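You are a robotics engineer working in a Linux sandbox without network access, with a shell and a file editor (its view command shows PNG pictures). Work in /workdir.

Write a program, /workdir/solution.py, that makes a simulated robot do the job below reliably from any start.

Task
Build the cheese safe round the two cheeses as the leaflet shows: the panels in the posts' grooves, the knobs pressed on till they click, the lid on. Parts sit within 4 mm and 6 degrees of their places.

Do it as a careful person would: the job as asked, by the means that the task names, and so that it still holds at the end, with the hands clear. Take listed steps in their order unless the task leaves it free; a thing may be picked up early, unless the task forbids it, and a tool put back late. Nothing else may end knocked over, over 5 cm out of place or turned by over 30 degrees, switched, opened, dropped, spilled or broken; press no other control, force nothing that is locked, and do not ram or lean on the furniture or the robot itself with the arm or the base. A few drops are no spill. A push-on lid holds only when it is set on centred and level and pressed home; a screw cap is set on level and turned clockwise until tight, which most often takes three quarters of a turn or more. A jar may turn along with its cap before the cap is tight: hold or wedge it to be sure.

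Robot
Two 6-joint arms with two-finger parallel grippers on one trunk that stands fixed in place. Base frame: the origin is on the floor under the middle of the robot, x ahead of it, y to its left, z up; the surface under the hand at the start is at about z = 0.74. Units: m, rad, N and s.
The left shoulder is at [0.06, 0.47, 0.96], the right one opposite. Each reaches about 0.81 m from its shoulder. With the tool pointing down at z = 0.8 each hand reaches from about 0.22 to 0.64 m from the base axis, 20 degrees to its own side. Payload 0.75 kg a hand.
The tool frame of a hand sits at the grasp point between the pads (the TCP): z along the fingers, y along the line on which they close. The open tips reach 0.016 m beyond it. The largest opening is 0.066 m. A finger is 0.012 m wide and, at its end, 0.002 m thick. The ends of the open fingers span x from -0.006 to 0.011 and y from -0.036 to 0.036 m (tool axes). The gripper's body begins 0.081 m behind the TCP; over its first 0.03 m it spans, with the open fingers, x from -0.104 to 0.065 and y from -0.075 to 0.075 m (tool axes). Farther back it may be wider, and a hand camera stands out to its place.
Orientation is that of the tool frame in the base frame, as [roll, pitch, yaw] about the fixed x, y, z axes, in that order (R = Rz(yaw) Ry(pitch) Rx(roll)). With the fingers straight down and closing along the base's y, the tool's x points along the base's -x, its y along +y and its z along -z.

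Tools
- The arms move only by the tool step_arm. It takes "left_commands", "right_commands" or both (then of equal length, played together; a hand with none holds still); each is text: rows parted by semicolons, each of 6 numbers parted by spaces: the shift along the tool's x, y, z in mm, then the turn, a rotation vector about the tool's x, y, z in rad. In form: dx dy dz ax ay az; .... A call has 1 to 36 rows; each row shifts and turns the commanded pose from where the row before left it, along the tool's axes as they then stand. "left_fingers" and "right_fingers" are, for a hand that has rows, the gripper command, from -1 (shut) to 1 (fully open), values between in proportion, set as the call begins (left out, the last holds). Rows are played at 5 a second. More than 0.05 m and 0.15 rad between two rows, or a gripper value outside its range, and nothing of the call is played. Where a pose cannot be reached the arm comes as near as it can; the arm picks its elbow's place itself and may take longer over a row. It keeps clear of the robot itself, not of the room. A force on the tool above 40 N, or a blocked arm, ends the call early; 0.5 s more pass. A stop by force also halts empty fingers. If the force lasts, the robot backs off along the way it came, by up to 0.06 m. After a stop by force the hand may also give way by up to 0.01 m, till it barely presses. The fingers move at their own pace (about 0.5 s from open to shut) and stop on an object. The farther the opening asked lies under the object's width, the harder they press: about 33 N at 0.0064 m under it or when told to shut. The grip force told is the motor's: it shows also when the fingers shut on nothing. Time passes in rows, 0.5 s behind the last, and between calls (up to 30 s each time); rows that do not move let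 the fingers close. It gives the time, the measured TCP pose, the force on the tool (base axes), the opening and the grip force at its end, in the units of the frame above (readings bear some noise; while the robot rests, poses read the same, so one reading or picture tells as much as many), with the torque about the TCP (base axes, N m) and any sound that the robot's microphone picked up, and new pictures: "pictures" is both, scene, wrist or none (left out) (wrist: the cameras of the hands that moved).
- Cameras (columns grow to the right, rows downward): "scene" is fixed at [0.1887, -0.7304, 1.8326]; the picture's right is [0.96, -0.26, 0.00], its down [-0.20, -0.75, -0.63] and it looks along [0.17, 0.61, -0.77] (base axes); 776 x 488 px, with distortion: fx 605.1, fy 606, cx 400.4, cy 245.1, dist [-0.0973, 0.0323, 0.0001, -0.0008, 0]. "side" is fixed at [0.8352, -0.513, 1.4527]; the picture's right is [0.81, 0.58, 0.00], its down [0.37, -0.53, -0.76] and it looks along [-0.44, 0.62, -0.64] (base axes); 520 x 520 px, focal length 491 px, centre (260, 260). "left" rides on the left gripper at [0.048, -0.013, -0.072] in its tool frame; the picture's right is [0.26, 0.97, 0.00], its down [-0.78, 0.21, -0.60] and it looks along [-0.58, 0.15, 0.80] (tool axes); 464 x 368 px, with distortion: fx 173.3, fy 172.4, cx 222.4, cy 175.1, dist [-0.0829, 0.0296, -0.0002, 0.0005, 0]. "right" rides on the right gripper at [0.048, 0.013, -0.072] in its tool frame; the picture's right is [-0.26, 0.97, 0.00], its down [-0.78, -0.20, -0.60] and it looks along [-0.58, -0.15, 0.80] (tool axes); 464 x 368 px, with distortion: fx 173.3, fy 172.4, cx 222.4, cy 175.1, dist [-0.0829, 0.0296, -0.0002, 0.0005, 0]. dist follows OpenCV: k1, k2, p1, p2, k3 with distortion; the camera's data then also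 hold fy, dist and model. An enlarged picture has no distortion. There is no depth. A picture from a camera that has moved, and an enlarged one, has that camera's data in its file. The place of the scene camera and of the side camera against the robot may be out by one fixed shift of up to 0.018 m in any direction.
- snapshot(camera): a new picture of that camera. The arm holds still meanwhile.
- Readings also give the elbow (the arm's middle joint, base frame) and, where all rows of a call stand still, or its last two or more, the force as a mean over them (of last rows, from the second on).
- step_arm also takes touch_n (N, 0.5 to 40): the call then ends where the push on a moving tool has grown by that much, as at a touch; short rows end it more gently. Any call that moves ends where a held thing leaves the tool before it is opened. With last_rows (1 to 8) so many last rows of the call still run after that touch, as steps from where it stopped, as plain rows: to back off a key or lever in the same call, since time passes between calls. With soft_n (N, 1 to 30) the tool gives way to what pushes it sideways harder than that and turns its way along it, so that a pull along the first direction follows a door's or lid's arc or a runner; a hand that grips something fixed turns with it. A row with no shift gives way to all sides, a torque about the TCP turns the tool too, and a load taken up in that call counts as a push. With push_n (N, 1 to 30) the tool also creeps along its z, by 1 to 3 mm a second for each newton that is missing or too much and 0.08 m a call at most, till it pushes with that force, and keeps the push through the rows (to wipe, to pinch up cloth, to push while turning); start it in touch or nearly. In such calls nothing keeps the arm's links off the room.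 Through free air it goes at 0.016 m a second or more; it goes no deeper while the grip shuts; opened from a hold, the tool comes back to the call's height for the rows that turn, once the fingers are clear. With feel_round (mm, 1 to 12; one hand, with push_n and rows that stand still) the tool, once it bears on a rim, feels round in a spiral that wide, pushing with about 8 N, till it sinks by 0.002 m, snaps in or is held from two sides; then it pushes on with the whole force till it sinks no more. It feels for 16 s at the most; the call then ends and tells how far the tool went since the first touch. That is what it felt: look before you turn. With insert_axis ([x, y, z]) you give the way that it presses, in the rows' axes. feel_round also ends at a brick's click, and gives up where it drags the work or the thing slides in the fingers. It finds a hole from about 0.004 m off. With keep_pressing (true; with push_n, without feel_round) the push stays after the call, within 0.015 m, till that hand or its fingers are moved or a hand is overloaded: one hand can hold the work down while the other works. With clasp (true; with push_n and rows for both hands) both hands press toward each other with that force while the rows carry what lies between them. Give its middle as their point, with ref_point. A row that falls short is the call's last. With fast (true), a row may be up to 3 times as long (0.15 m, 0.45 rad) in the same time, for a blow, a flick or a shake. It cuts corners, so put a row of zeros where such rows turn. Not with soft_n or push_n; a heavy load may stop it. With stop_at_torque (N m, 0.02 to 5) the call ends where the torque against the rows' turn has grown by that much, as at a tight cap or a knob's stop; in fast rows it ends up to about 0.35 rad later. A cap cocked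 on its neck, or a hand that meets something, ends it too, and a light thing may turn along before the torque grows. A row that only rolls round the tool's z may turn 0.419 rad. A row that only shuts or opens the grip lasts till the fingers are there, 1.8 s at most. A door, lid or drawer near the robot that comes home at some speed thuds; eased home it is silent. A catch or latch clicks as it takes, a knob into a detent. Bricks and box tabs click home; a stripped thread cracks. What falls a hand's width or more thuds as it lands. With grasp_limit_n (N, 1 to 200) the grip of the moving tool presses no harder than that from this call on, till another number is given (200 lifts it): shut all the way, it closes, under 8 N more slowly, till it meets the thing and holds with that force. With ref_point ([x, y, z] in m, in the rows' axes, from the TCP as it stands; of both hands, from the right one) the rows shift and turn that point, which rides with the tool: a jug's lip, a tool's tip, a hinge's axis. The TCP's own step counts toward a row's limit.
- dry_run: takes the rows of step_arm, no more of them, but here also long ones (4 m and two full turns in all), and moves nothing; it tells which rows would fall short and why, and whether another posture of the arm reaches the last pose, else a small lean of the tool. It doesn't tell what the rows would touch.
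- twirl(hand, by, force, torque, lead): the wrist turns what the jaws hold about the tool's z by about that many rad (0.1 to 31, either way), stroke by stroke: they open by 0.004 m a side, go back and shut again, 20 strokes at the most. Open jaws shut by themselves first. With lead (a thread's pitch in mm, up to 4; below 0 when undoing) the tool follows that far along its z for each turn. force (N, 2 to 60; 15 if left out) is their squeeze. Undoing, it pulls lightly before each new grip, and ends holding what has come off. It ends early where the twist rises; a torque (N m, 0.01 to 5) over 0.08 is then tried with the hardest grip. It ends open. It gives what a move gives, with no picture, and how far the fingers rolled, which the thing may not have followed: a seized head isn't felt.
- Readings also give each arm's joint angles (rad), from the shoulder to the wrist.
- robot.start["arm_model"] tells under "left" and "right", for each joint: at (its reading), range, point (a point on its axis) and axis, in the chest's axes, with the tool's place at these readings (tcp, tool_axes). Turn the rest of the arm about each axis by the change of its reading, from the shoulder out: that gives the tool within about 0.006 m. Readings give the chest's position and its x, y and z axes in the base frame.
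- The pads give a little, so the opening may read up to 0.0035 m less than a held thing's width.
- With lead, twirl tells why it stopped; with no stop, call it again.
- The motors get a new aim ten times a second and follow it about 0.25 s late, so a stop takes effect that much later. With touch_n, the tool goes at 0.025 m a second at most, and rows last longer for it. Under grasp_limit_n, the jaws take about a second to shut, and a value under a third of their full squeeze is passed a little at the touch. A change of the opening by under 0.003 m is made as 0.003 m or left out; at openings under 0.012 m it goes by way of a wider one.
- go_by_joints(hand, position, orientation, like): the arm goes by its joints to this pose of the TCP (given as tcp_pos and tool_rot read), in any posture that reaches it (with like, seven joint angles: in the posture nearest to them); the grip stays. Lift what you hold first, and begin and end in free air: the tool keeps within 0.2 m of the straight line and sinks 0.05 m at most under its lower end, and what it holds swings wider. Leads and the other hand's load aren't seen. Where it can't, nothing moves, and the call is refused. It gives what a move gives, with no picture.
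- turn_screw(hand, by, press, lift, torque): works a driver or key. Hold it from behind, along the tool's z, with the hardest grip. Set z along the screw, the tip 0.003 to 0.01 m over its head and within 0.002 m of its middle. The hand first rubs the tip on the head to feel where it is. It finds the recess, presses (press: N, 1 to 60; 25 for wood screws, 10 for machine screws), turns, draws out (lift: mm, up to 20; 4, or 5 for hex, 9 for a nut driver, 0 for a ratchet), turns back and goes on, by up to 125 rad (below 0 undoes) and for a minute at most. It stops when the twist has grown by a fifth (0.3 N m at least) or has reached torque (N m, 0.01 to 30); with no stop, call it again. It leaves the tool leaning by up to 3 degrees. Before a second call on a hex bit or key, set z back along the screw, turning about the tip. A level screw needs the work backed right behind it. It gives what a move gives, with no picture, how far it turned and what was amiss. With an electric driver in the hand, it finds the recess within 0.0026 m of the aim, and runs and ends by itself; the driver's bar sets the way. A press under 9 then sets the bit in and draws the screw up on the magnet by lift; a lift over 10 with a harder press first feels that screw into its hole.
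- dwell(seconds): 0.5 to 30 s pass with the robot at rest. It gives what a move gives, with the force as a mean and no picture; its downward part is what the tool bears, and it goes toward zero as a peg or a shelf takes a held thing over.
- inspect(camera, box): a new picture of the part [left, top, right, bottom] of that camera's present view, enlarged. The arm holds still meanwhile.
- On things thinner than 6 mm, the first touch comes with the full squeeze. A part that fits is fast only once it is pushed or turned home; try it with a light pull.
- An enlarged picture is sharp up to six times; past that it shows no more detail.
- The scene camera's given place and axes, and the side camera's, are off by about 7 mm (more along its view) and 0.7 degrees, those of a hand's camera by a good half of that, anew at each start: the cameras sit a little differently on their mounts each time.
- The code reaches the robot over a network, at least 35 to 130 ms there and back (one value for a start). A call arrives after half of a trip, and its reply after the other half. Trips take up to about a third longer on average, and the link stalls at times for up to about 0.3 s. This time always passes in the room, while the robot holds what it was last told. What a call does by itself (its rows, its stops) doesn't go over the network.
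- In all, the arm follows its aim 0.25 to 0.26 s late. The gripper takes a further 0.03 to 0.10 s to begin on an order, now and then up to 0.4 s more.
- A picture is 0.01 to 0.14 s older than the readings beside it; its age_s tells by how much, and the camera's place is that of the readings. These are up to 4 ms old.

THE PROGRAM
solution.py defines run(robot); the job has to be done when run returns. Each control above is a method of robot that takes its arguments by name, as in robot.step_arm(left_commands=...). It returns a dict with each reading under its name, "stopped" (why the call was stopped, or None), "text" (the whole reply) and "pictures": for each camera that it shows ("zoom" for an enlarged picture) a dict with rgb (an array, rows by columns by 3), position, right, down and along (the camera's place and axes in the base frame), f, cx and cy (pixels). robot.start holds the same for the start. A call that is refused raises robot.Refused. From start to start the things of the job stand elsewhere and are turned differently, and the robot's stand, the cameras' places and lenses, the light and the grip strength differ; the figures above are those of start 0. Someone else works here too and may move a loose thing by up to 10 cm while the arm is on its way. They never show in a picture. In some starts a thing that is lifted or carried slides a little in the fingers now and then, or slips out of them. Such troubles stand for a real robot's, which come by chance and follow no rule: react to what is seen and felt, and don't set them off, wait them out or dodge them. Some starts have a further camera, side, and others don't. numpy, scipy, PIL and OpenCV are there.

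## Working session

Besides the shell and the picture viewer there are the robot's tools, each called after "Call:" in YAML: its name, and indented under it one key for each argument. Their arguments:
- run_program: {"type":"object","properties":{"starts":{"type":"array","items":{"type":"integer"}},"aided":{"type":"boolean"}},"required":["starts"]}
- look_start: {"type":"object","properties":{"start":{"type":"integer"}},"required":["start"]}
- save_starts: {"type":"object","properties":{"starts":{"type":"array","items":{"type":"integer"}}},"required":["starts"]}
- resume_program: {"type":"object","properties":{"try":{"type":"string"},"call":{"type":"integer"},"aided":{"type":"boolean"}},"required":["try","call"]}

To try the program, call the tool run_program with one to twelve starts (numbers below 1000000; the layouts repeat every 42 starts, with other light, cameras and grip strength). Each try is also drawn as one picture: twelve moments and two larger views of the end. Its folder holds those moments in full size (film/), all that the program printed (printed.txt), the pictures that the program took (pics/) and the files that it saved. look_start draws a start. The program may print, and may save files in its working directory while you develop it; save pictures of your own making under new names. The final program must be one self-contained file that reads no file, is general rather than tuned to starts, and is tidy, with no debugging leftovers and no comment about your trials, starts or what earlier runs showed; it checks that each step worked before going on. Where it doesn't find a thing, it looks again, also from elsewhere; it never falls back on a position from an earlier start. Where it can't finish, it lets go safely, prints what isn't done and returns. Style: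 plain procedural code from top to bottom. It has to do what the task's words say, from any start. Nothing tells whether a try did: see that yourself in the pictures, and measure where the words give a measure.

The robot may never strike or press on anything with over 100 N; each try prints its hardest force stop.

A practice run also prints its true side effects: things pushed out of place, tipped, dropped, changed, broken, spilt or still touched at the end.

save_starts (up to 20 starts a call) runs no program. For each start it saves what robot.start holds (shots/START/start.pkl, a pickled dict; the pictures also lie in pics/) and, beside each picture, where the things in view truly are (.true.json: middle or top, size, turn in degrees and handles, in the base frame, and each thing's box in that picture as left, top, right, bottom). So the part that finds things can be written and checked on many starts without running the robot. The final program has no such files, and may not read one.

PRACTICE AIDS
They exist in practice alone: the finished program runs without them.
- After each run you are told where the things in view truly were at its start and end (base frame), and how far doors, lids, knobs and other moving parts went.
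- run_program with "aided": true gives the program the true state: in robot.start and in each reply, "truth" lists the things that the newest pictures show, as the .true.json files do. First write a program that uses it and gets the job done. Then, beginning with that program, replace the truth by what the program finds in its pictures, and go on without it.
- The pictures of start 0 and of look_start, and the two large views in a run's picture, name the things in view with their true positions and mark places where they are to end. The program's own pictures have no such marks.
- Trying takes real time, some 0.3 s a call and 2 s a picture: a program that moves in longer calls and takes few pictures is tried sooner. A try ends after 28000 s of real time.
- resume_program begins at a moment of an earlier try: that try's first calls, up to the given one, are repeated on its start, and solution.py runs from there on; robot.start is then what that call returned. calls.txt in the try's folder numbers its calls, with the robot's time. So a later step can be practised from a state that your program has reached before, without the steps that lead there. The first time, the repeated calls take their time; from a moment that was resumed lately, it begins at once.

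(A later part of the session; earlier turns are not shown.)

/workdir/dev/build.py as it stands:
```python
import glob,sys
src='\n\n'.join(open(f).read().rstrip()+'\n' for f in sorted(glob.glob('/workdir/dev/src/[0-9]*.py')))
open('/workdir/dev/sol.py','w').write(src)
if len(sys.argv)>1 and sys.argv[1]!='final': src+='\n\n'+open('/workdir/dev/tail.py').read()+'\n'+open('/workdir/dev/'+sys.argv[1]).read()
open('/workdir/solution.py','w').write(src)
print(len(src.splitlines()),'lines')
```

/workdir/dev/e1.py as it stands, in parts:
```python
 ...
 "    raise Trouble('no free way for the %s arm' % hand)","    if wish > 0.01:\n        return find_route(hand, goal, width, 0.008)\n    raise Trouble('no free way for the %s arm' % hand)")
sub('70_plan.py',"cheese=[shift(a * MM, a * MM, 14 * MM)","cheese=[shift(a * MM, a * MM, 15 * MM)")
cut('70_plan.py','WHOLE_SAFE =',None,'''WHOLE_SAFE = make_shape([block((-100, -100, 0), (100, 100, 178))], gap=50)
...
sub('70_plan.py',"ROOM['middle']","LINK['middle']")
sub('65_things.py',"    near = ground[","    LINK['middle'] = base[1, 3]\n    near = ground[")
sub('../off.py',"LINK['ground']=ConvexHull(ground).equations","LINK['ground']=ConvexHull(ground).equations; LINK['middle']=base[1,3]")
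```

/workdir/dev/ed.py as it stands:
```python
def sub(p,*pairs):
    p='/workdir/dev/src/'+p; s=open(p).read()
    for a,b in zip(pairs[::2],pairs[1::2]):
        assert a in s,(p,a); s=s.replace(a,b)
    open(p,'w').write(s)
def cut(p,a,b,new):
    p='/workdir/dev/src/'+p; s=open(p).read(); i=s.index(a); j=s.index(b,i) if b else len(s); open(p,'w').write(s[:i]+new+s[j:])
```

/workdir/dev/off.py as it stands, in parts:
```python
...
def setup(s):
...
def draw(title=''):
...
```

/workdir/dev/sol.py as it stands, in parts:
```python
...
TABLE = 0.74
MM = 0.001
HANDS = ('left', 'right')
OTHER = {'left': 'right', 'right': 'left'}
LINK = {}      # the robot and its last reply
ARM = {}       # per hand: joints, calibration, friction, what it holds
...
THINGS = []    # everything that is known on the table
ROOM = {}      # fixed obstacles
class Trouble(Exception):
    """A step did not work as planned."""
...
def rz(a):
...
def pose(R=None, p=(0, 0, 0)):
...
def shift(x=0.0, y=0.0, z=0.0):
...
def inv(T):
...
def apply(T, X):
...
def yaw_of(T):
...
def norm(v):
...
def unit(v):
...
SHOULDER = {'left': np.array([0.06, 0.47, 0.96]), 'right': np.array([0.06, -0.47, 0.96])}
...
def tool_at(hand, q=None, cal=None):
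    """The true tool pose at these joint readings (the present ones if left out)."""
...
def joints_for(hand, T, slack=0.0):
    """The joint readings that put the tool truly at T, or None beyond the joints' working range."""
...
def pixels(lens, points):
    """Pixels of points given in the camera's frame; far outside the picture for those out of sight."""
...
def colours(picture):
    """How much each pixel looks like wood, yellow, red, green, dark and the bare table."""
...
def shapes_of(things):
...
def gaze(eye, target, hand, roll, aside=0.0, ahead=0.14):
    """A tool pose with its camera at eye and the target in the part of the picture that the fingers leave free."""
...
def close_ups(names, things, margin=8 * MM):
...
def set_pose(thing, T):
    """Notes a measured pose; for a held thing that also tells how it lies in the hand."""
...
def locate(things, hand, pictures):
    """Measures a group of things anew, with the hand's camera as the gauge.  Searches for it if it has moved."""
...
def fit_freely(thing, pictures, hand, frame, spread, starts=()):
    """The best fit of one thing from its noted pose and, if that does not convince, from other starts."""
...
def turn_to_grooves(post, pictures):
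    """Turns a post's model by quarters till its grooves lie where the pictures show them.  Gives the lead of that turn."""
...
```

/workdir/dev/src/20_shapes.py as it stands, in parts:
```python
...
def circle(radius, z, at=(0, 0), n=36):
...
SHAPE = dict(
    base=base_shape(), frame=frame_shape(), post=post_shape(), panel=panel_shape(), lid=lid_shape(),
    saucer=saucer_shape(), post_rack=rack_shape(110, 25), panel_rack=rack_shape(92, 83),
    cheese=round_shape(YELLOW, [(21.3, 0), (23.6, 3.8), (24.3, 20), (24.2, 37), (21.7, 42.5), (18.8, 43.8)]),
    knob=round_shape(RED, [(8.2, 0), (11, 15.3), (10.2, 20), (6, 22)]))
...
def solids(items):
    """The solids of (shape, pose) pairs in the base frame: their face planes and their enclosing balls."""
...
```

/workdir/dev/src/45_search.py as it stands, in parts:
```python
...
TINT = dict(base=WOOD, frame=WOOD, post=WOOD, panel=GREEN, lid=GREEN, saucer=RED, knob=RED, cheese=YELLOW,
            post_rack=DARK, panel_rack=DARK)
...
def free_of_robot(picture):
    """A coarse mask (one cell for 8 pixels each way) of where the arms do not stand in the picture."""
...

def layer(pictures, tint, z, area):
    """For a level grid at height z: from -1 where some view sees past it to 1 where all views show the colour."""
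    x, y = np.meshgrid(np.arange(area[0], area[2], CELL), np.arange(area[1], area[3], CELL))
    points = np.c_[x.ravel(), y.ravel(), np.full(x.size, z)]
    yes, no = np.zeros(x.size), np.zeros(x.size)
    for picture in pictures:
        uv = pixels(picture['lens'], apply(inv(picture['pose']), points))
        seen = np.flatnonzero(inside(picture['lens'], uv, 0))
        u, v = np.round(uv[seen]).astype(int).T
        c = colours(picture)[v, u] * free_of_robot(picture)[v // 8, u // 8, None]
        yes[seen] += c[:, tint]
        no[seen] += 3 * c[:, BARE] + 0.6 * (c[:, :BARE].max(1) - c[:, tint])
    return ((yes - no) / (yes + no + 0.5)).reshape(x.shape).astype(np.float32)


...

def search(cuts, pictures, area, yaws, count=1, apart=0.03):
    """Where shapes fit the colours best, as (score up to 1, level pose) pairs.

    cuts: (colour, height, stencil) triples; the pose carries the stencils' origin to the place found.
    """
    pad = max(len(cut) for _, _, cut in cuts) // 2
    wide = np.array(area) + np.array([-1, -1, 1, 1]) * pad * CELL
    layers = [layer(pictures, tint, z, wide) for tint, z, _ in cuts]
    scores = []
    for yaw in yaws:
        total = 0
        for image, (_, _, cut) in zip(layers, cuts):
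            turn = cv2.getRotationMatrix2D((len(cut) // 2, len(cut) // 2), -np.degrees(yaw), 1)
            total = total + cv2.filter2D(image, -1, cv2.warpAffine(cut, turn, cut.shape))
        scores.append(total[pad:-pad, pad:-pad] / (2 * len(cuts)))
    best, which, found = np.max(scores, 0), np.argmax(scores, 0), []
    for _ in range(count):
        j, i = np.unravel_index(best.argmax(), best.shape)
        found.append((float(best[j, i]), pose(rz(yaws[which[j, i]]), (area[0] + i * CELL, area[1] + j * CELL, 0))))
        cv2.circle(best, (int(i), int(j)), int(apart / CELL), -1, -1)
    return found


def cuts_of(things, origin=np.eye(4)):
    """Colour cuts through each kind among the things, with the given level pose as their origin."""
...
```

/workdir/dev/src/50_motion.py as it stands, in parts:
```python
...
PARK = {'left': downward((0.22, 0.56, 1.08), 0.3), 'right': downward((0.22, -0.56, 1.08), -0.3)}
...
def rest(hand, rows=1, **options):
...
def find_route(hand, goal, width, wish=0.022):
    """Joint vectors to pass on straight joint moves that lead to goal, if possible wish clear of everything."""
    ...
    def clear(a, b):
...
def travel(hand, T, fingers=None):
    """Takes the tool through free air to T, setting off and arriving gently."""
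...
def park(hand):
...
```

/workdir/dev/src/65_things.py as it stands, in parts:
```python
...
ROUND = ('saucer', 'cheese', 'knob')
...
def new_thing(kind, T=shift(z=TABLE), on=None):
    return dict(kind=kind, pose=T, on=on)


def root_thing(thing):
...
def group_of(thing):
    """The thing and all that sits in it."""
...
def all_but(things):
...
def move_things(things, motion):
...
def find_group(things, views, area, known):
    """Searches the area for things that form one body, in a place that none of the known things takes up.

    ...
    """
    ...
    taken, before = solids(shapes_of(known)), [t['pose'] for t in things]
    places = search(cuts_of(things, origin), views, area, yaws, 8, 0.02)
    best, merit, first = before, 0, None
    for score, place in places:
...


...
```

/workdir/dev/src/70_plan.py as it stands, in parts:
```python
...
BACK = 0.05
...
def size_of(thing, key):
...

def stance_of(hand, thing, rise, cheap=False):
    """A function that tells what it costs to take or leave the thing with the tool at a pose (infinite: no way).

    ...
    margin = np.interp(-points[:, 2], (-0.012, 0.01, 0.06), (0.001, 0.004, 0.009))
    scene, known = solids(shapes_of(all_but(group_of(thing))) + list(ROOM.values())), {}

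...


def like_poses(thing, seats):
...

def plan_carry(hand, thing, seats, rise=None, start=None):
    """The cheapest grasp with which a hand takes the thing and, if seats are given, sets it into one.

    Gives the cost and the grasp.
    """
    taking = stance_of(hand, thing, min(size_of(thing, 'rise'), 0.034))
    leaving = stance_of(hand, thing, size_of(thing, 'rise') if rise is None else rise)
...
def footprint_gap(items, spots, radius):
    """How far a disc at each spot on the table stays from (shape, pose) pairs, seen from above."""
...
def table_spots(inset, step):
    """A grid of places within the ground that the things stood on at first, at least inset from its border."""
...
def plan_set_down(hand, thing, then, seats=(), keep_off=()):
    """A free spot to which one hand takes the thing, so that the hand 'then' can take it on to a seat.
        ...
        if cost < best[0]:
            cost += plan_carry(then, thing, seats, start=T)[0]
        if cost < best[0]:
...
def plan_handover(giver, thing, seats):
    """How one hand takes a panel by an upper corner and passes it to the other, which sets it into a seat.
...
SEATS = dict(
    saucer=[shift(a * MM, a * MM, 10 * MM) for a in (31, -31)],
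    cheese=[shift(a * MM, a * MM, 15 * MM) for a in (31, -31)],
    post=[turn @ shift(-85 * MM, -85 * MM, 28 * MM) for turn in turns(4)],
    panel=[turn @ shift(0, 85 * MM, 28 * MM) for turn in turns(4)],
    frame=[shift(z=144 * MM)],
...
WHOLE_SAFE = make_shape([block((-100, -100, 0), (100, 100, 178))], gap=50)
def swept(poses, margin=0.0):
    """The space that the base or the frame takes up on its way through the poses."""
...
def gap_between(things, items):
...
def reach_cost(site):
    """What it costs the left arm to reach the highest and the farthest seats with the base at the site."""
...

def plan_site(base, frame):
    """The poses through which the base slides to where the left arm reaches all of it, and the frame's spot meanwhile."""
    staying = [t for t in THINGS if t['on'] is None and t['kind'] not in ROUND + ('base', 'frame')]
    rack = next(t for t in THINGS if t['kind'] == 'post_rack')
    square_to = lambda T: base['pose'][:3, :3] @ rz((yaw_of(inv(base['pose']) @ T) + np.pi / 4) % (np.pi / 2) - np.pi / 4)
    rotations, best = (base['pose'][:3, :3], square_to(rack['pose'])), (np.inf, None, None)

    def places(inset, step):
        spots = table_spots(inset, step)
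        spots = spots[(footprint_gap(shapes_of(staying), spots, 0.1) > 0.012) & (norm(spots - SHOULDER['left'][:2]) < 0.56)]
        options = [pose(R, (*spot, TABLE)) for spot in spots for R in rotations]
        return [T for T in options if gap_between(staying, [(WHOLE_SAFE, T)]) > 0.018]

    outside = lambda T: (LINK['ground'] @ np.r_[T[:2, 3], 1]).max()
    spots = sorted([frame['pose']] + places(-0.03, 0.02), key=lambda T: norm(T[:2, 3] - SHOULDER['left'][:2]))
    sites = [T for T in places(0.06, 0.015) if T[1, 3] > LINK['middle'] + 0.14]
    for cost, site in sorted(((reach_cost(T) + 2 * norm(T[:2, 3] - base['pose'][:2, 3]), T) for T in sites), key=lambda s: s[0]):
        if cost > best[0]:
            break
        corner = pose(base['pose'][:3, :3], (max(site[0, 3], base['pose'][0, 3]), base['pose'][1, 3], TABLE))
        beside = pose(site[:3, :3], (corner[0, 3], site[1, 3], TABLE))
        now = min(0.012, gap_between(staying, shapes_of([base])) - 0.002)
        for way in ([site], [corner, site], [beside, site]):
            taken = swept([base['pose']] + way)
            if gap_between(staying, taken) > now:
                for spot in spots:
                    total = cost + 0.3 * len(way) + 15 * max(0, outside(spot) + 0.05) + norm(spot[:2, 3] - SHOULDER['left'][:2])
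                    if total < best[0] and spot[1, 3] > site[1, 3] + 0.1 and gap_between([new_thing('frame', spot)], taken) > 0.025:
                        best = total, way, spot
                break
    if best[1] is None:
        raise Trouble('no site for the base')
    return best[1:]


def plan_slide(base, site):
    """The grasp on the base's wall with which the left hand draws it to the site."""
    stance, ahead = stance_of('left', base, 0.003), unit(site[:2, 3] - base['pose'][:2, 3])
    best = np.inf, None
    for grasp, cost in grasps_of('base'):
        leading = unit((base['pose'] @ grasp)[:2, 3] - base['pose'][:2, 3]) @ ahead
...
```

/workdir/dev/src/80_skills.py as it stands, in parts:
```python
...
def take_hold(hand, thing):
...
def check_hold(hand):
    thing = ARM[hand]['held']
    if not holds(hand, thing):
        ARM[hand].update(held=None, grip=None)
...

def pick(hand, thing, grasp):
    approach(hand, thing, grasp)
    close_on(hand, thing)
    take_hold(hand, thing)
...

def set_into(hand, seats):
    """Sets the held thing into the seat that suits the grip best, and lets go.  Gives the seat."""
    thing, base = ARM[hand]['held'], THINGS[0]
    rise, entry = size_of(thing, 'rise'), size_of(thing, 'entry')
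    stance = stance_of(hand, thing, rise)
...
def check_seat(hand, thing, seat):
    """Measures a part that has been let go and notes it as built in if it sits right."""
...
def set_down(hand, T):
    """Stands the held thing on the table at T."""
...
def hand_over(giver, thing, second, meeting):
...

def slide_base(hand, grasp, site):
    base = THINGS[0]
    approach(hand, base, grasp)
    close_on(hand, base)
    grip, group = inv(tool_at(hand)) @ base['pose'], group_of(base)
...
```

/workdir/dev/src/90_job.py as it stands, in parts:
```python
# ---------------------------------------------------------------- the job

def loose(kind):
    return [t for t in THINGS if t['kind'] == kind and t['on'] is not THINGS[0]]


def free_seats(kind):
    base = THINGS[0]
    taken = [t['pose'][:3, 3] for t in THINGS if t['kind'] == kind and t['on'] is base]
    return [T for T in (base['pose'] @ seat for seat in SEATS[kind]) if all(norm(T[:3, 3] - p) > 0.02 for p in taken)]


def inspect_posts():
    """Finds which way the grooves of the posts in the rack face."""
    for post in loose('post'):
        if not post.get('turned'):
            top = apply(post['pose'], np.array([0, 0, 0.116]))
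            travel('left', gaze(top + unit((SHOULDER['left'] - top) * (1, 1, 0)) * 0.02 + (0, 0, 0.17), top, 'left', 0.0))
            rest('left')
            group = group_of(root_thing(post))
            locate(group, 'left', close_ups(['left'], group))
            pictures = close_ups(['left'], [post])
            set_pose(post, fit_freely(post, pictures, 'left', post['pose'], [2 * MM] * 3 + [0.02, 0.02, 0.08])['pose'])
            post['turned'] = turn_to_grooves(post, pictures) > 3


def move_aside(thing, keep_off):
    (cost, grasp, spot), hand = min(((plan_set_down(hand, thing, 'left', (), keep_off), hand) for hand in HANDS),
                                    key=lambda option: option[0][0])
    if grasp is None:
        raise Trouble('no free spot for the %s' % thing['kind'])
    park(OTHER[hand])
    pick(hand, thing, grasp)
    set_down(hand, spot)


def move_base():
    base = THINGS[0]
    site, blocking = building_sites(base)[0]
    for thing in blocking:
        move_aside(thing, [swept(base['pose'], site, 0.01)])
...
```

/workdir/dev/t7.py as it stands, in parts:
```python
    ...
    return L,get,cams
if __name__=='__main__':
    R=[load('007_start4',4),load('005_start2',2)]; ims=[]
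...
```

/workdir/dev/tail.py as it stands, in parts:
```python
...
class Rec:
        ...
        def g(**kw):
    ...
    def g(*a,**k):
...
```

View /workdir/dev/m1.png

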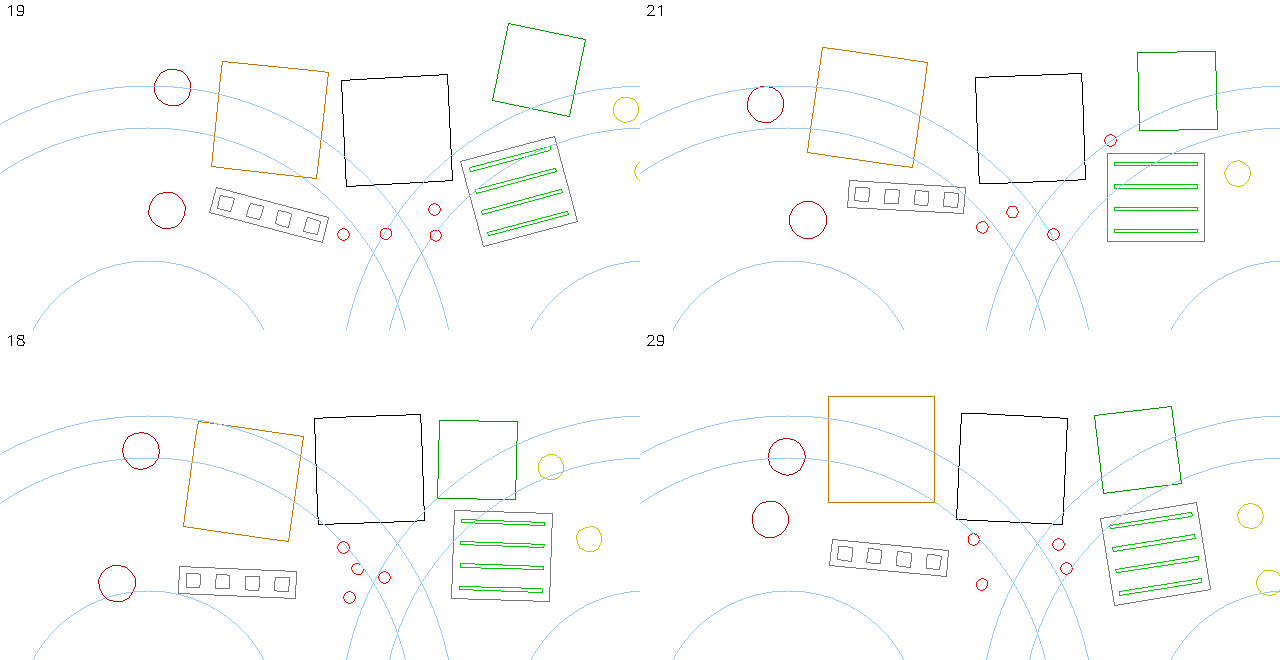

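```bash
cd /workdir/dev && cat > e2.py <<'E'
from ed import *
# ---- search: leave out pixels that known round things explain
sub('45_search.py',
 'def layer(pictures, tint, z, area):\n    """For a level grid at height z: from -1 where some view sees past it to 1 where all views show the colour."""',
 'def layer(pictures, tint, z, area, known):\n    """For a level grid at height z: from -1 where some view sees past it to 1 where all views show the colour.\n\n    Pixels that show one of the known things are left out.\n    """',
 "        c = colours(picture)[v, u] * free_of_robot(picture)[v // 8, u // 8, None]\n",
 "        open_to_view = np.ones(picture['rgb'].shape[:2], np.uint8)\n"
 "        for shape, T in shapes_of(known):\n"
 "            outline = pixels(picture['lens'], apply(inv(picture['pose']) @ T, shape['corners'] * 1.12))\n"
 "            if np.abs(outline).max() < 3000:\n"
 "                cv2.fillConvexPoly(open_to_view, cv2.convexHull(np.round(outline).astype(np.int32)), 0)\n"
 "        c = colours(picture)[v, u] * (free_of_robot(picture)[v // 8, u // 8] * open_to_view[v, u])[:, None]\n",
 "def search(cuts, pictures, area, yaws, count=1, apart=0.03):","def search(cuts, pictures, area, yaws, count=1, apart=0.03, known=()):",
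 "layer(pictures, tint, z, wide)","layer(pictures, tint, z, wide, known)")
sub('65_things.py',
 "    places = search(cuts_of(things, origin), views, area, yaws, 8, 0.02)\n",
 "    alike = [t for t in known if t['kind'] in ROUND and TINT[t['kind']] == TINT[kind]]\n    places = search(cuts_of(things, origin), views, area, yaws, 8, 0.02, alike)\n",
 "    best, merit, first = before, 0, None","    best, merit, first = before, 0.0, None",
 "    return dict(kind=kind, pose=T, on=on)","    return dict(kind=kind, pose=T, on=on, home=None, lost=False)")
cut('70_plan.py','def plan_site','def plan_slide','''def plan_site(base, frame):
    """The poses through which the base slides to where the left arm reaches it best, and the frame's spot meanwhile.

    Where no site is within reach at one go, the base goes as far left as it can, to make room for the frame.
    """
    staying = [t for t in THINGS if t['on'] is None and t['kind'] not in ROUND + ('base', 'frame')]
    rack = next(t for t in THINGS if t['kind'] == 'post_rack')
    square = (yaw_of(inv(base['pose']) @ rack['pose']) + np.pi / 4) % (np.pi / 2) - np.pi / 4
    rotations, start = [rz(yaw_of(base['pose']) + turn) for turn in (0, square)], base['pose']
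    distance = lambda T: norm(T[:2, 3] - SHOULDER['left'][:2])
    outside = lambda T: (LINK['ground'] @ np.r_[T[:2, 3], 1]).max()

    def places(inset, step, reach):
        spots = table_spots(inset, step)
        spots = spots[(footprint_gap(shapes_of(staying), spots, 0.1) > 0.012) & (norm(spots - SHOULDER['left'][:2]) < reach)]
        options = [pose(R, (*spot, TABLE)) for spot in spots for R in rotations]
        return [T for T in options if gap_between(staying, [(WHOLE_SAFE, T)]) > 0.018]

    def site_cost(T):
        cost = reach_cost(T)
        return cost + 2 * norm(T[:2, 3] - start[:2, 3]) if cost < 6 else 14 - 20 * min(T[1, 3] - LINK['middle'], 0.26) + distance(T)

    spots = [(15 * max(0, outside(T) + 0.05) + distance(T), T) for T in places(-0.03, 0.02, 0.66)]
    spots = sorted(spots + [(0, frame['pose'])], key=lambda entry: entry[0])
    sites = [(site_cost(T), T) for T in places(0.03, 0.015, 0.58) if T[1, 3] > LINK['middle'] + 0.14]
    room, best = min(0.012, gap_between(staying, shapes_of([base])) - 0.002), (site_cost(start) - 1, [], frame['pose'])
    for cost, site in sorted(sites, key=lambda entry: entry[0]):
        if cost > best[0]:
            break
        out = max(site[0, 3], start[0, 3])
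        corner, beside = pose(start[:3, :3], (out, start[1, 3], TABLE)), pose(site[:3, :3], (out, site[1, 3], TABLE))
        for way in ([site], [corner, site], [beside, site]):
            taken = swept([start] + way)
            if gap_between(staying, taken) > room:
                for effort, spot in spots:
                    if cost + 0.3 * len(way) + effort < best[0] and gap_between([new_thing('frame', spot)], taken) > 0.025:
                        best = cost + 0.3 * len(way) + effort, way, spot
                break
    return best[1:]


''')
open('/workdir/dev/src/90_job.py','w').write('''# ---------------------------------------------------------------- the job

def loose(kind):
    return [t for t in THINGS if t['kind'] == kind and t['on'] is not THINGS[0]]


def free_seats(kind):
    base = THINGS[0]
    taken = [t['pose'][:3, 3] for t in THINGS if t['kind'] == kind and t['on'] is base]
    return [T for T in (base['pose'] @ seat for seat in SEATS[kind]) if all(norm(T[:3, 3] - p) > 0.02 for p in taken)]


def cheapest(options):
    """The option whose plan (its first item) costs least."""
    return min(options, key=lambda option: option[0][0])


def inspect_posts():
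    """Finds which way the grooves of the posts in the rack face."""
    for post in loose('post'):
        if not post.get('turned'):
            park('right')
            top = apply(post['pose'], np.array([0, 0, 0.116]))
            travel('left', gaze(top + unit((SHOULDER['left'] - top) * (1, 1, 0)) * 0.02 + (0, 0, 0.17), top, 'left', 0.0))
            rest('left')
            group = group_of(root_thing(post))
            locate(group, 'left', close_ups(['left'], group))
            pictures = close_ups(['left'], [post])
            set_pose(post, fit_freely(post, pictures, 'left', post['pose'], [2 * MM] * 3 + [0.02, 0.02, 0.08])['pose'])
            post['turned'] = turn_to_grooves(post, pictures) > 3


def move_aside(thing, keep_off):
    (_, grasp, spot), hand = cheapest((plan_set_down(hand, thing, 'left', (), keep_off), hand) for hand in HANDS)
    if grasp is None:
        raise Trouble('no free spot for the %s' % thing['kind'])
    pick(hand, thing, grasp)
    set_down(hand, spot)


def move_base():
    """Slides the base towards the left arm, after moving the frame and whatever else is in the way."""
    base, frame = THINGS[0], loose('frame')[0]
    way, spot = plan_site(base, frame)
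    taken = swept([base['pose']] + way, 0.004) + [(SHAPE['frame'], spot)]
    for thing in [t for kind in ROUND for t in loose(kind)]:
        if way and gap_between([thing], taken) < 0.012:
            move_aside(thing, taken + [(WHOLE_SAFE, way[-1])])
    if spot is not frame['pose']:
        grasp = plan_carry('left', frame, [spot], 0.034)[1]
        if grasp is None:
            raise Trouble('the frame cannot be moved aside')
        pick('left', frame, grasp)
        set_down('left', spot)
    for site in way:
        slide_base('left', plan_slide(base, site), site)


def clear_round_safe():
    """Moves the knobs and the lid that the left hand could not get at once the safe stands."""
    safe = WHOLE_SAFE, THINGS[0]['pose']
    for thing in loose('knob'):
        if all(plan_carry(hand, thing, (), beside=[safe])[0] > 2.5 for hand in HANDS):
            move_aside(thing, [safe])


def fetch(kind):
    """Gets a part into a hand that can set it into a free seat, if need be by way of the other hand.  Gives the hand."""
    seats = free_seats(kind)
    if kind == 'post':
        inspect_posts()
    (cost, grasp), hand, thing = cheapest((plan_carry(hand, t, seats), hand, t) for hand in HANDS for t in loose(kind))
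    if kind == 'panel' and cost > 1.5:
        (other, first, second, meeting), panel = cheapest((plan_handover('right', t, seats), t) for t in loose(kind))
        if other + 0.7 < cost:
            pick('right', panel, first)
            hand_over('right', panel, second, meeting)
            return 'left'
    elif kind != 'post' and cost > 2.5:
        (other, first, spot), giver, part = cheapest((plan_set_down(giver, t, 'left', seats), giver, t)
                                                     for t in loose(kind) for giver in HANDS)
        if other + 1 < cost:
            pick(giver, part, first)
            set_down(giver, spot)
            hand, thing = 'left', part
            cost, grasp = plan_carry(hand, thing, seats)
    if grasp is None:
        raise Trouble('no way to bring a %s into place' % kind)
    pick(hand, thing, grasp)
    return hand


def build_in(kind):
    """Brings the parts of one kind into their places."""
    while loose(kind):
        hand = next((hand for hand in HANDS if ARM[hand]['held']), None) or fetch(kind)
        thing = ARM[hand]['held']
        check_seat(hand, thing, set_into(hand, THINGS[0], free_seats(kind)))


def make_room(kind):
    """Moves the base where the seats of this kind, or of all later ones, are out of reach."""
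    if kind == 'saucer' and any(plan_carry('left', t, [T])[0] > 2.5 for t, T in zip(loose(kind), free_seats(kind))):
        move_base()
    if kind == 'cheese':
        for _ in range(3):
            if reach_cost(THINGS[0]['pose']) > 3 or THINGS[0]['pose'][1, 3] < LINK['middle'] + 0.12:
                move_base()
        clear_round_safe()
''')
sub('70_plan.py',
 "def stance_of(hand, thing, rise, cheap=False):","def stance_of(hand, thing, rise, cheap=False, beside=()):",
 "solids(shapes_of(all_but(group_of(thing))) + list(ROOM.values())), {}","solids(shapes_of(all_but(group_of(thing))) + list(ROOM.values()) + list(beside)), {}",
 "def plan_carry(hand, thing, seats, rise=None, start=None):","def plan_carry(hand, thing, seats, rise=None, start=None, beside=()):",
 "stance_of(hand, thing, min(size_of(thing, 'rise'), 0.034))","stance_of(hand, thing, min(size_of(thing, 'rise'), 0.034), beside=beside)",
 "plan_carry(then, thing, seats, start=T)[0]","plan_carry(then, thing, seats, start=T, beside=keep_off)[0]",
 "    Gives the cost and the grasp.\n","    beside: further shapes that stand by where it is taken.  Gives the cost and the grasp.\n")
sub('80_skills.py',"def pick(hand, thing, grasp):\n","def pick(hand, thing, grasp):\n    park(OTHER[hand])\n",
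 "def slide_base(hand, grasp, site):\n    base = THINGS[0]\n","def slide_base(hand, grasp, site):\n    base = THINGS[0]\n    park(OTHER[hand])\n",
 "def set_into(hand, seats):","def set_into(hand, base, seats):",
 "    thing, base = ARM[hand]['held'], THINGS[0]\n    rise","    thing = ARM[hand]['held']\n    rise")
E
python e2.py && python build.py final >/dev/null && cat > t32.py <<'E'
from off import *
OUT=[]; ROUTE=len(sys.argv)>1 and sys.argv[1]=='r'
def go(h,T,w=0.03):
    q=joints_for(h,T,0.05)
    if q is None: raise Trouble('reach')
    if ROUTE: sol.find_route(h,q,w)
    put(h,T)
def put(h,T):
    ARM[h]['q']=joints_for(h,T,0.1)
    if ARM[h]['held']: ARM[h]['held']['pose']=tool_at(h)@ARM[h]['grip']
def tl(g): return '%.0f'%np.degrees(np.arccos(-g[2,2]))
def park_(h):
    if norm(tool_at(h)[:3,3]-PARK[h][:3,3])>0.05: go(h,PARK[h])
def pick_(h,t,g):
    park_(OTHER[h]); T=t['pose']@g; ARM[h]['width']=size_of(t,'opening'); go(h,T@shift(z=-BACK),ARM[h]['width']); put(h,T); ARM[h]['width']=size_of(t,'width'); take_hold(h,t); put(h,shift(z=0.034)@T); OUT.append(h[0].upper()+t['kind'][:2]+tl(g))
def drop(h,T):
    t=ARM[h]['held']; put(h,T@inv(ARM[h]['grip'])); ARM[h].update(held=None,grip=None,width=size_of(t,'opening')); t['pose']=T; put(h,tool_at(h)@shift(z=-BACK))
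def set_down_(h,T):
    t=ARM[h]['held']; st=stance_of(h,t,0.034); T=min(like_poses(t,[T]),key=lambda G:st(G@inv(ARM[h]['grip'])))
    go(h,shift(z=0.034)@T@inv(ARM[h]['grip']),ARM[h]['width']); drop(h,T); OUT[-1]+='>T'
def set_into_(h,base,seats):
    t=ARM[h]['held']; st=stance_of(h,t,size_of(t,'rise')); T=min(like_poses(t,seats),key=lambda G:st(G@inv(ARM[h]['grip']))); OUT[-1]+='(%.1f)'%st(T@inv(ARM[h]['grip']))
    go(h,shift(z=size_of(t,'rise'))@T@inv(ARM[h]['grip']),ARM[h]['width']); drop(h,T); return inv(base['pose'])@T
def check_(h,t,seat): t['on']=THINGS[0]
def hand_(giver,t,second,meeting):
    go(giver,meeting@inv(ARM[giver]['grip']),0.006); h=OTHER[giver]; ARM[h]['width']=0.022; go(h,meeting@second@shift(z=-BACK),0.022); put(h,meeting@second); take_hold(h,t); ARM[giver].update(held=None); put(giver,tool_at(giver)@shift(z=-BACK)); park_(giver); OUT[-1]+='>H'+tl(second)
def slide_(h,g,site):
    b=THINGS[0]; park_(OTHER[h]); ARM[h]['width']=0.04; go(h,b['pose']@g@shift(z=-BACK),0.04); move_things(group_of(b),site@inv(b['pose'])); put(h,site@g@shift(z=-BACK)); OUT.append('slide%s(%.2f,%.2f)'%(tl(g),*site[:2,3]))
sol.park=park_; sol.pick=pick_; sol.set_down=set_down_; sol.set_into=set_into_; sol.check_seat=check_; sol.hand_over=hand_; sol.slide_base=slide_; sol.inspect_posts=lambda:0
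if __name__=='__main__':
  for s in [int(a) for a in sys.argv[1:] if a!='r']:
    setup(s); OUT.clear(); t0=time.time()
    for h in HANDS: ARM[h].update(held=None,grip=None,width=0.066)
    for t in THINGS: t.update(lost=False,home=None)
    try:
        for k in SEATS: sol.make_room(k); sol.build_in(k)
    except Trouble as e: OUT.append('FAIL %s'%e)
    print(s,' '.join(OUT).replace('(0.0)','').replace('(0.1)',''),'%.0fs'%(time.time()-t0),flush=True)
E
(OMP_NUM_THREADS=1 timeout 560 python t32.py $(seq 0 2 39) > a.txt 2>&1 &  OMP_NUM_THREADS=1 timeout 560 python t32.py $(seq 1 2 39) > b.txt 2>&1; wait); sort -n a.txt b.txt | cut -c1-330 | head -8; grep -h FAIL a.txt b.txt | cut -c1-400; wc -l a.txt b.txt
```

```text
0 Lsa17 Lsa17 Lkn30>T FAIL no way to bring a cheese into place 19s
1 Lsa17 Lsa17 Lkn15>T Lfr0>T slide0(0.49,0.37) FAIL no way to bring a cheese into place 21s
2 Lsa17 Lsa17 Lkn15>T Lfr0>T slide0(0.52,0.31) Lkn30>T FAIL no way to bring a cheese into place 18s
3 Lsa17 Lsa17 Lkn30>T Lfr0>T slide0(0.50,0.29) FAIL no free spot for the knob 20s
4 Lsa17 Lsa17 Lkn30>T Lch15 Rch0>T Lch15 Lpo0 Lpo0 Lpo0 Lpo42 Rpa55>H15 Rpa55>H15 Lpa30(0.5) Lpa30(1.3) Lfr0 Lkn0 Lkn0 Lkn15 Lkn42 FAIL no way to bring a lid into place 24s
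5 Lsa17 Lsa17 Lkn0>T Lfr0>T slide0(0.47,0.05) slide0(0.47,0.23) Lkn30>T Rch15>T Lch15 Rch15>T Lch15 Lpo0 Lpo0 Lpo0 Lpo15(0.2) Rpa55>H15 Rpa55>H15 Rpa55>H15 Lpa30(0.5) Lfr0 Lkn0 Lkn0 Lkn0 Rkn15>T Lkn15 Rli15>T Lli0 23s
6 Lsa17 Lsa17 Lkn0>T Lfr0>T slide0(0.49,0.35) FAIL no way to bring a cheese into place 12s
7 Lsa17 Lsa17 FAIL no way to bring a cheese into place 15s
0 Lsa17 Lsa17 Lkn30>T FAIL no way to bring a cheese into place 19s
2 Lsa17 Lsa17 Lkn15>T Lfr0>T slide0(0.52,0.31) Lkn30>T FAIL no way to bring a cheese into place 18s
4 Lsa17 Lsa17 Lkn30>T Lch15 Rch0>T Lch15 Lpo0 Lpo0 Lpo0 Lpo42 Rpa55>H15 Rpa55>H15 Lpa30(0.5) Lpa30(1.3) Lfr0 Lkn0 Lkn0 Lkn15 Lkn42 FAIL no way to bring a lid into place 24s
6 Lsa17 Lsa17 Lkn0>T Lfr0>T slide0(0.49,0.35) FAIL no way to bring a cheese into place 12s
10 Lsa17 Lsa17 FAIL no way to bring a cheese into place 24s
16 Lsa17 Lsa17 Lfr0>T slide0(0.49,0.35) FAIL no free spot for the knob 11s
20 Lsa17 Lsa17 FAIL no free spot for the knob 24s
24 Lsa17 Lsa17 Lkn0>T Lkn15>T Rch30>T Lch0 Rch30>T Lch0 Lpo0 Lpo0 Lpo0 Lpo30 Lpa15 Lpa15 Rpa55>H15 Rpa45>H30(1.1) Lfr15 Lkn0 Lkn0 Lkn15 Rkn52 FAIL no way to bring a lid into place 30s
30 Lsa17 Lsa17 FAIL no way to bring a cheese into place 29s
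32 Lsa17 Lsa17 FAIL no free spot for the knob 21s
34 Lsa17 Lsa17 FAIL no free spot for the knob 15s
36 Lsa17 Lsa17 Lkn30>T Lfr0>T slide0(0.49,0.35) FAIL no way to bring a cheese into place 20s
1 Lsa17 Lsa17 Lkn15>T Lfr0>T slide0(0.49,0.37) FAIL no way to bring a cheese into place 21s
3 Lsa17 Lsa17 Lkn30>T Lfr0>T slide0(0.50,0.29) FAIL no free spot for the knob 20s
7 Lsa17 Lsa17 FAIL no way to bring a cheese into place 15s
9 Lsa17 Lsa17 Lkn30>T Rch15>T Lch15 Rch15>T Lch15 Lpo0 Lpo0 Lpo0 Lpo30 Lpa15 Rpa55>H15 Rpa55>H15(0.7) Rpa45>H30(0.9) Lfr0 Lkn0 Lkn15 Lkn15 Lkn42(0.4) FAIL no way to bring a lid into place 27s
13 Lsa17 Lsa17 Lfr0>T slide0(0.50,0.31) FAIL no free spot for the knob 18s
15 Lsa17 Lsa22 FAIL no free spot for the knob 6s
17 Lsa17 Lsa22 Lkn30>T Lkn42>T Lfr0>T slide0(0.57,0.62) slide0(0.47,0.62) FAIL no way to bring a cheese into place 22s
19 FAIL no free spot for the saucer 7s
21 Lfr0>T slide15(0.61,0.28) Lsa17 Lsa17 Lkn15>T Lkn30>T Lfr0>T slide15(0.61,0.49) slide0(0.52,0.49) FAIL no free spot for the knob 25s
23 Lsa17 Lsa17 Lkn15>T Lfr0>T slide0(0.47,0.35) Rch30>T Lch15 FAIL no way to bring a cheese into place 25s
25 Lsa17 Lsa22(0.2) Lkn0>T FAIL no free spot for the knob 7s
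27 Lsa22(0.2) Lsa22(0.6) Lkn30>T Lfr0>T slide15(0.50,0.28) FAIL no free spot for the knob 21s
29 Lsa22(0.2) Lsa22(0.6) Lkn30>T FAIL no free spot for the knob 13s
37 Lsa17 Lsa17 FAIL no way to bring a cheese into place 21s
39 Lsa17 Lsa17 FAIL no free spot for the knob 25s
  20 a.txt
  20 b.txt
  40 total
```

```bash
cd /workdir/dev && cat > e3.py <<'E'
from ed import *
sub('70_plan.py',"(site_cost(start) - 1, [], frame['pose'])","(np.inf, [], frame['pose'])")
E
python e3.py; python build.py final >/dev/null; cat > t33.py <<'E'
from t32 import *
ims=[]
P=lambda X:np.c_[(0.75-X[:,1])*530,(0.8-X[:,0])*530].astype(np.int32)
for s in [int(a) for a in sys.argv[1:] if a!='r']:
    setup(s); OUT.clear()
    for h in HANDS: ARM[h].update(held=None,grip=None,width=0.066)
    try:
        for k in SEATS: sol.make_room(k); sol.build_in(k)
    except Trouble as e: OUT.append('FAIL %s'%e); kind=[k for k in SEATS if k in str(e)][0]
    print(s,' '.join(OUT).replace('(0.0)','').replace('(0.1)',''))
    im=draw(str(s))
    for p in P(table_spots(0.0,0.01)): im[p[1],p[0]]=(150,150,150)
    if 'FAIL' in OUT[-1]:
        t=loose(kind)[-1]; keep=t['pose']
        for h in HANDS: print('  ',h,[ '%.1f'%plan_carry(h,x,())[0] for x in loose(kind)],end='')
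        print()
        for spot in table_spots(0.0,0.04):
            if abs(spot[1]-0.05)>0.2: continue
            T=pose(None,(*spot,TABLE)); p=P(spot[None])[0]
            for k,h in enumerate(HANDS):
                if plan_carry(h,t,(),start=T)[0]<3: cv2.circle(im,(int(p[0]-3+6*k),int(p[1])),3,[(255,0,0),(255,0,255)][k],-1)
    ims.append(im)
cv2.imwrite('/workdir/dev/m1.png',np.vstack([np.hstack(ims[i:i+2]) for i in range(0,len(ims),2)]))
E
python t33.py 1 2 3 6 16 23
```

```text
1 Lsa17 Lsa17 Lkn15>T Lfr0>T slide0(0.49,0.37) FAIL no way to bring a cheese into place
   left ['inf', 'inf']   right ['0.0', '0.0']
2 Lsa17 Lsa17 Lkn15>T Lfr0>T slide0(0.52,0.31) Lkn30>T FAIL no way to bring a cheese into place
   left ['inf', 'inf']   right ['0.0', '0.0']
3 Lsa17 Lsa17 Lkn30>T Lfr0>T slide0(0.50,0.29) FAIL no free spot for the knob
   left ['inf', '0.0', '0.0', '0.1']   right ['inf', '0.2', '0.6', 'inf']
6 Lsa17 Lsa17 Lkn0>T Lfr0>T slide0(0.49,0.35) FAIL no way to bring a cheese into place
   left ['inf', 'inf']   right ['0.0', '0.7']
16 Lsa17 Lsa17 Lfr0>T slide0(0.49,0.35) FAIL no free spot for the knob
   left ['0.3', '1.1', 'inf', '0.0']   right ['inf', 'inf', 'inf', '0.3']
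23 Lsa17 Lsa17 Lkn15>T Lfr0>T slide0(0.47,0.35) Rch30>T Lch15 FAIL no way to bring a cheese into place
   left ['inf']   right ['0.2']
```

View /workdir/dev/m1.png

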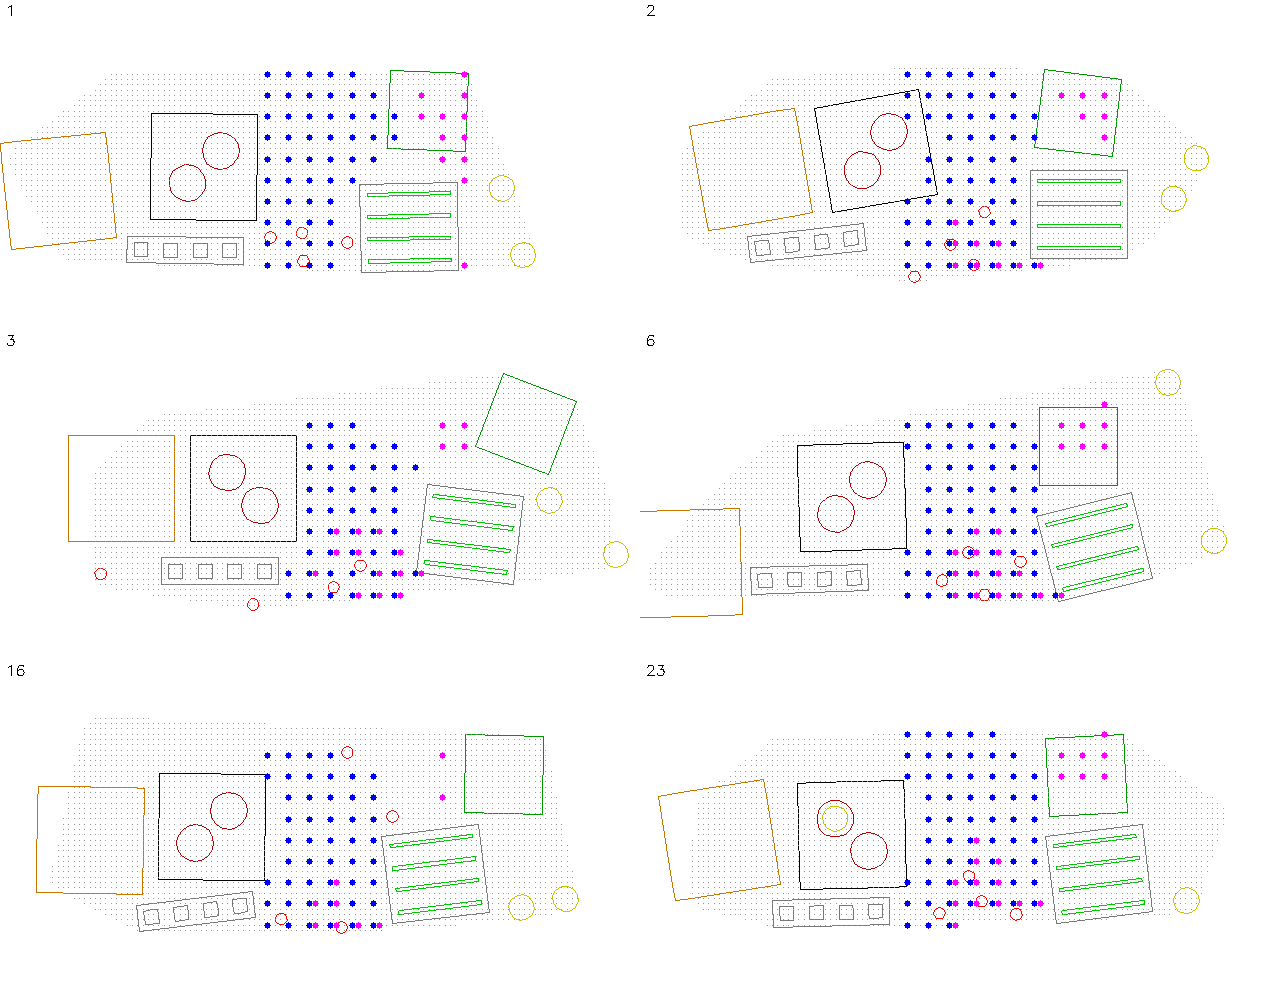

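```bash
cd /workdir/dev && cat > t34.py <<'E'
from off import *
for s in map(int,sys.argv[1:]):
    setup(s); yb=THINGS[0]['pose'][1,3]
    ch=[t for t in THINGS if t['kind']=='cheese'][0]
    THINGS[:]=[t for t in THINGS if t['kind'] in('panel','panel_rack','lid','post','post_rack')]
    spots=table_spots(0.008,0.012); spots=spots[(footprint_gap(shapes_of(THINGS),spots,0.024)>0.008)&(norm(spots-SHOULDER['right'][:2])<0.76)&(norm(spots-SHOULDER['left'][:2])<0.76)]
    res=[]
    for p in spots[np.argsort(spots[:,0]+0.3*spots[:,1])][:70]:
        T=pose(None,(*p,TABLE)); c,g=plan_carry('right',ch,(),start=T)
        if c<3:
            c2=plan_carry('left',ch,(),start=T)[0]
            if c2<3: res.append((c+c2,p,np.degrees(np.arccos(-g[2,2]))))
    res.sort(key=lambda r:r[0])
    print(s,'yb %.2f'%yb,len(res),'%.1f %s %.0f'%res[0] if res else '',flush=True)
E
(OMP_NUM_THREADS=1 timeout 560 python t34.py $(seq 0 2 39) > a.txt 2>&1 &  OMP_NUM_THREADS=1 timeout 560 python t34.py $(seq 1 2 39) > b.txt 2>&1; wait); sort -n a.txt b.txt | paste - - | column -t
```

```text
bash: column: command not found
```

```bash
cd /workdir/dev && sort -n a.txt b.txt | paste - -
```

```text
0 yb 0.13 69 0.1 [0.3  0.07] 15	1 yb 0.20 0 
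2 yb 0.15 48 0.4 [0.3 0.1] 15	3 yb 0.10 67 0.1 [0.31 0.03] 0
4 yb 0.17 63 0.1 [0.31 0.07] 15	5 yb 0.05 69 0.0 [0.28 0.02] 0
6 yb 0.15 62 0.1 [0.31 0.07] 15	7 yb 0.18 7 1.0 [0.3  0.16] 30
8 yb 0.14 46 0.2 [0.32 0.09] 15	9 yb 0.16 55 0.2 [0.3  0.08] 15
10 yb 0.20 3 1.1 [0.3  0.16] 30	11 yb 0.04 70 0.0 [ 0.32 -0.  ] 0
12 yb 0.10 68 0.1 [0.27 0.04] 0	13 yb 0.11 62 0.1 [0.32 0.07] 15
14 yb 0.00 70 0.0 [ 0.32 -0.  ] 0	15 yb 0.06 70 0.0 [0.28 0.02] 0
16 yb 0.15 37 0.3 [0.3 0.1] 15	17 yb 0.14 54 0.3 [0.33 0.09] 15
18 yb 0.05 70 0.0 [0.3  0.02] 0	19 yb 0.00 70 0.1 [ 0.36 -0.  ] 0
20 yb 0.24 12 1.0 [0.28 0.16] 30	21 yb 0.01 70 0.1 [ 0.36 -0.  ] 0
22 yb 0.04 69 0.0 [0.28 0.02] 0	23 yb 0.14 59 0.1 [0.32 0.07] 15
24 yb 0.17 31 0.6 [0.31 0.12] 15	25 yb 0.04 70 0.0 [0.31 0.01] 0
26 yb 0.15 38 0.3 [0.31 0.1 ] 15	27 yb 0.01 68 0.0 [ 0.32 -0.  ] 0
28 yb 0.04 70 0.0 [ 0.32 -0.  ] 0	29 yb 0.05 70 0.0 [ 0.32 -0.  ] 0
30 yb 0.14 32 0.6 [0.31 0.12] 15	31 yb 0.08 69 0.0 [0.27 0.03] 0
32 yb 0.15 33 0.3 [0.31 0.1 ] 15	33 yb 0.10 68 0.1 [0.31 0.07] 15
34 yb 0.16 44 0.2 [0.32 0.09] 15	35 yb 0.03 70 0.0 [ 0.32 -0.  ] 0
36 yb 0.16 35 0.4 [0.31 0.1 ] 15	37 yb 0.15 56 0.3 [0.3 0.1] 15
38 yb 0.12 69 0.1 [0.3  0.03] 0	39 yb 0.17 24 0.7 [0.32 0.15] 30
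```

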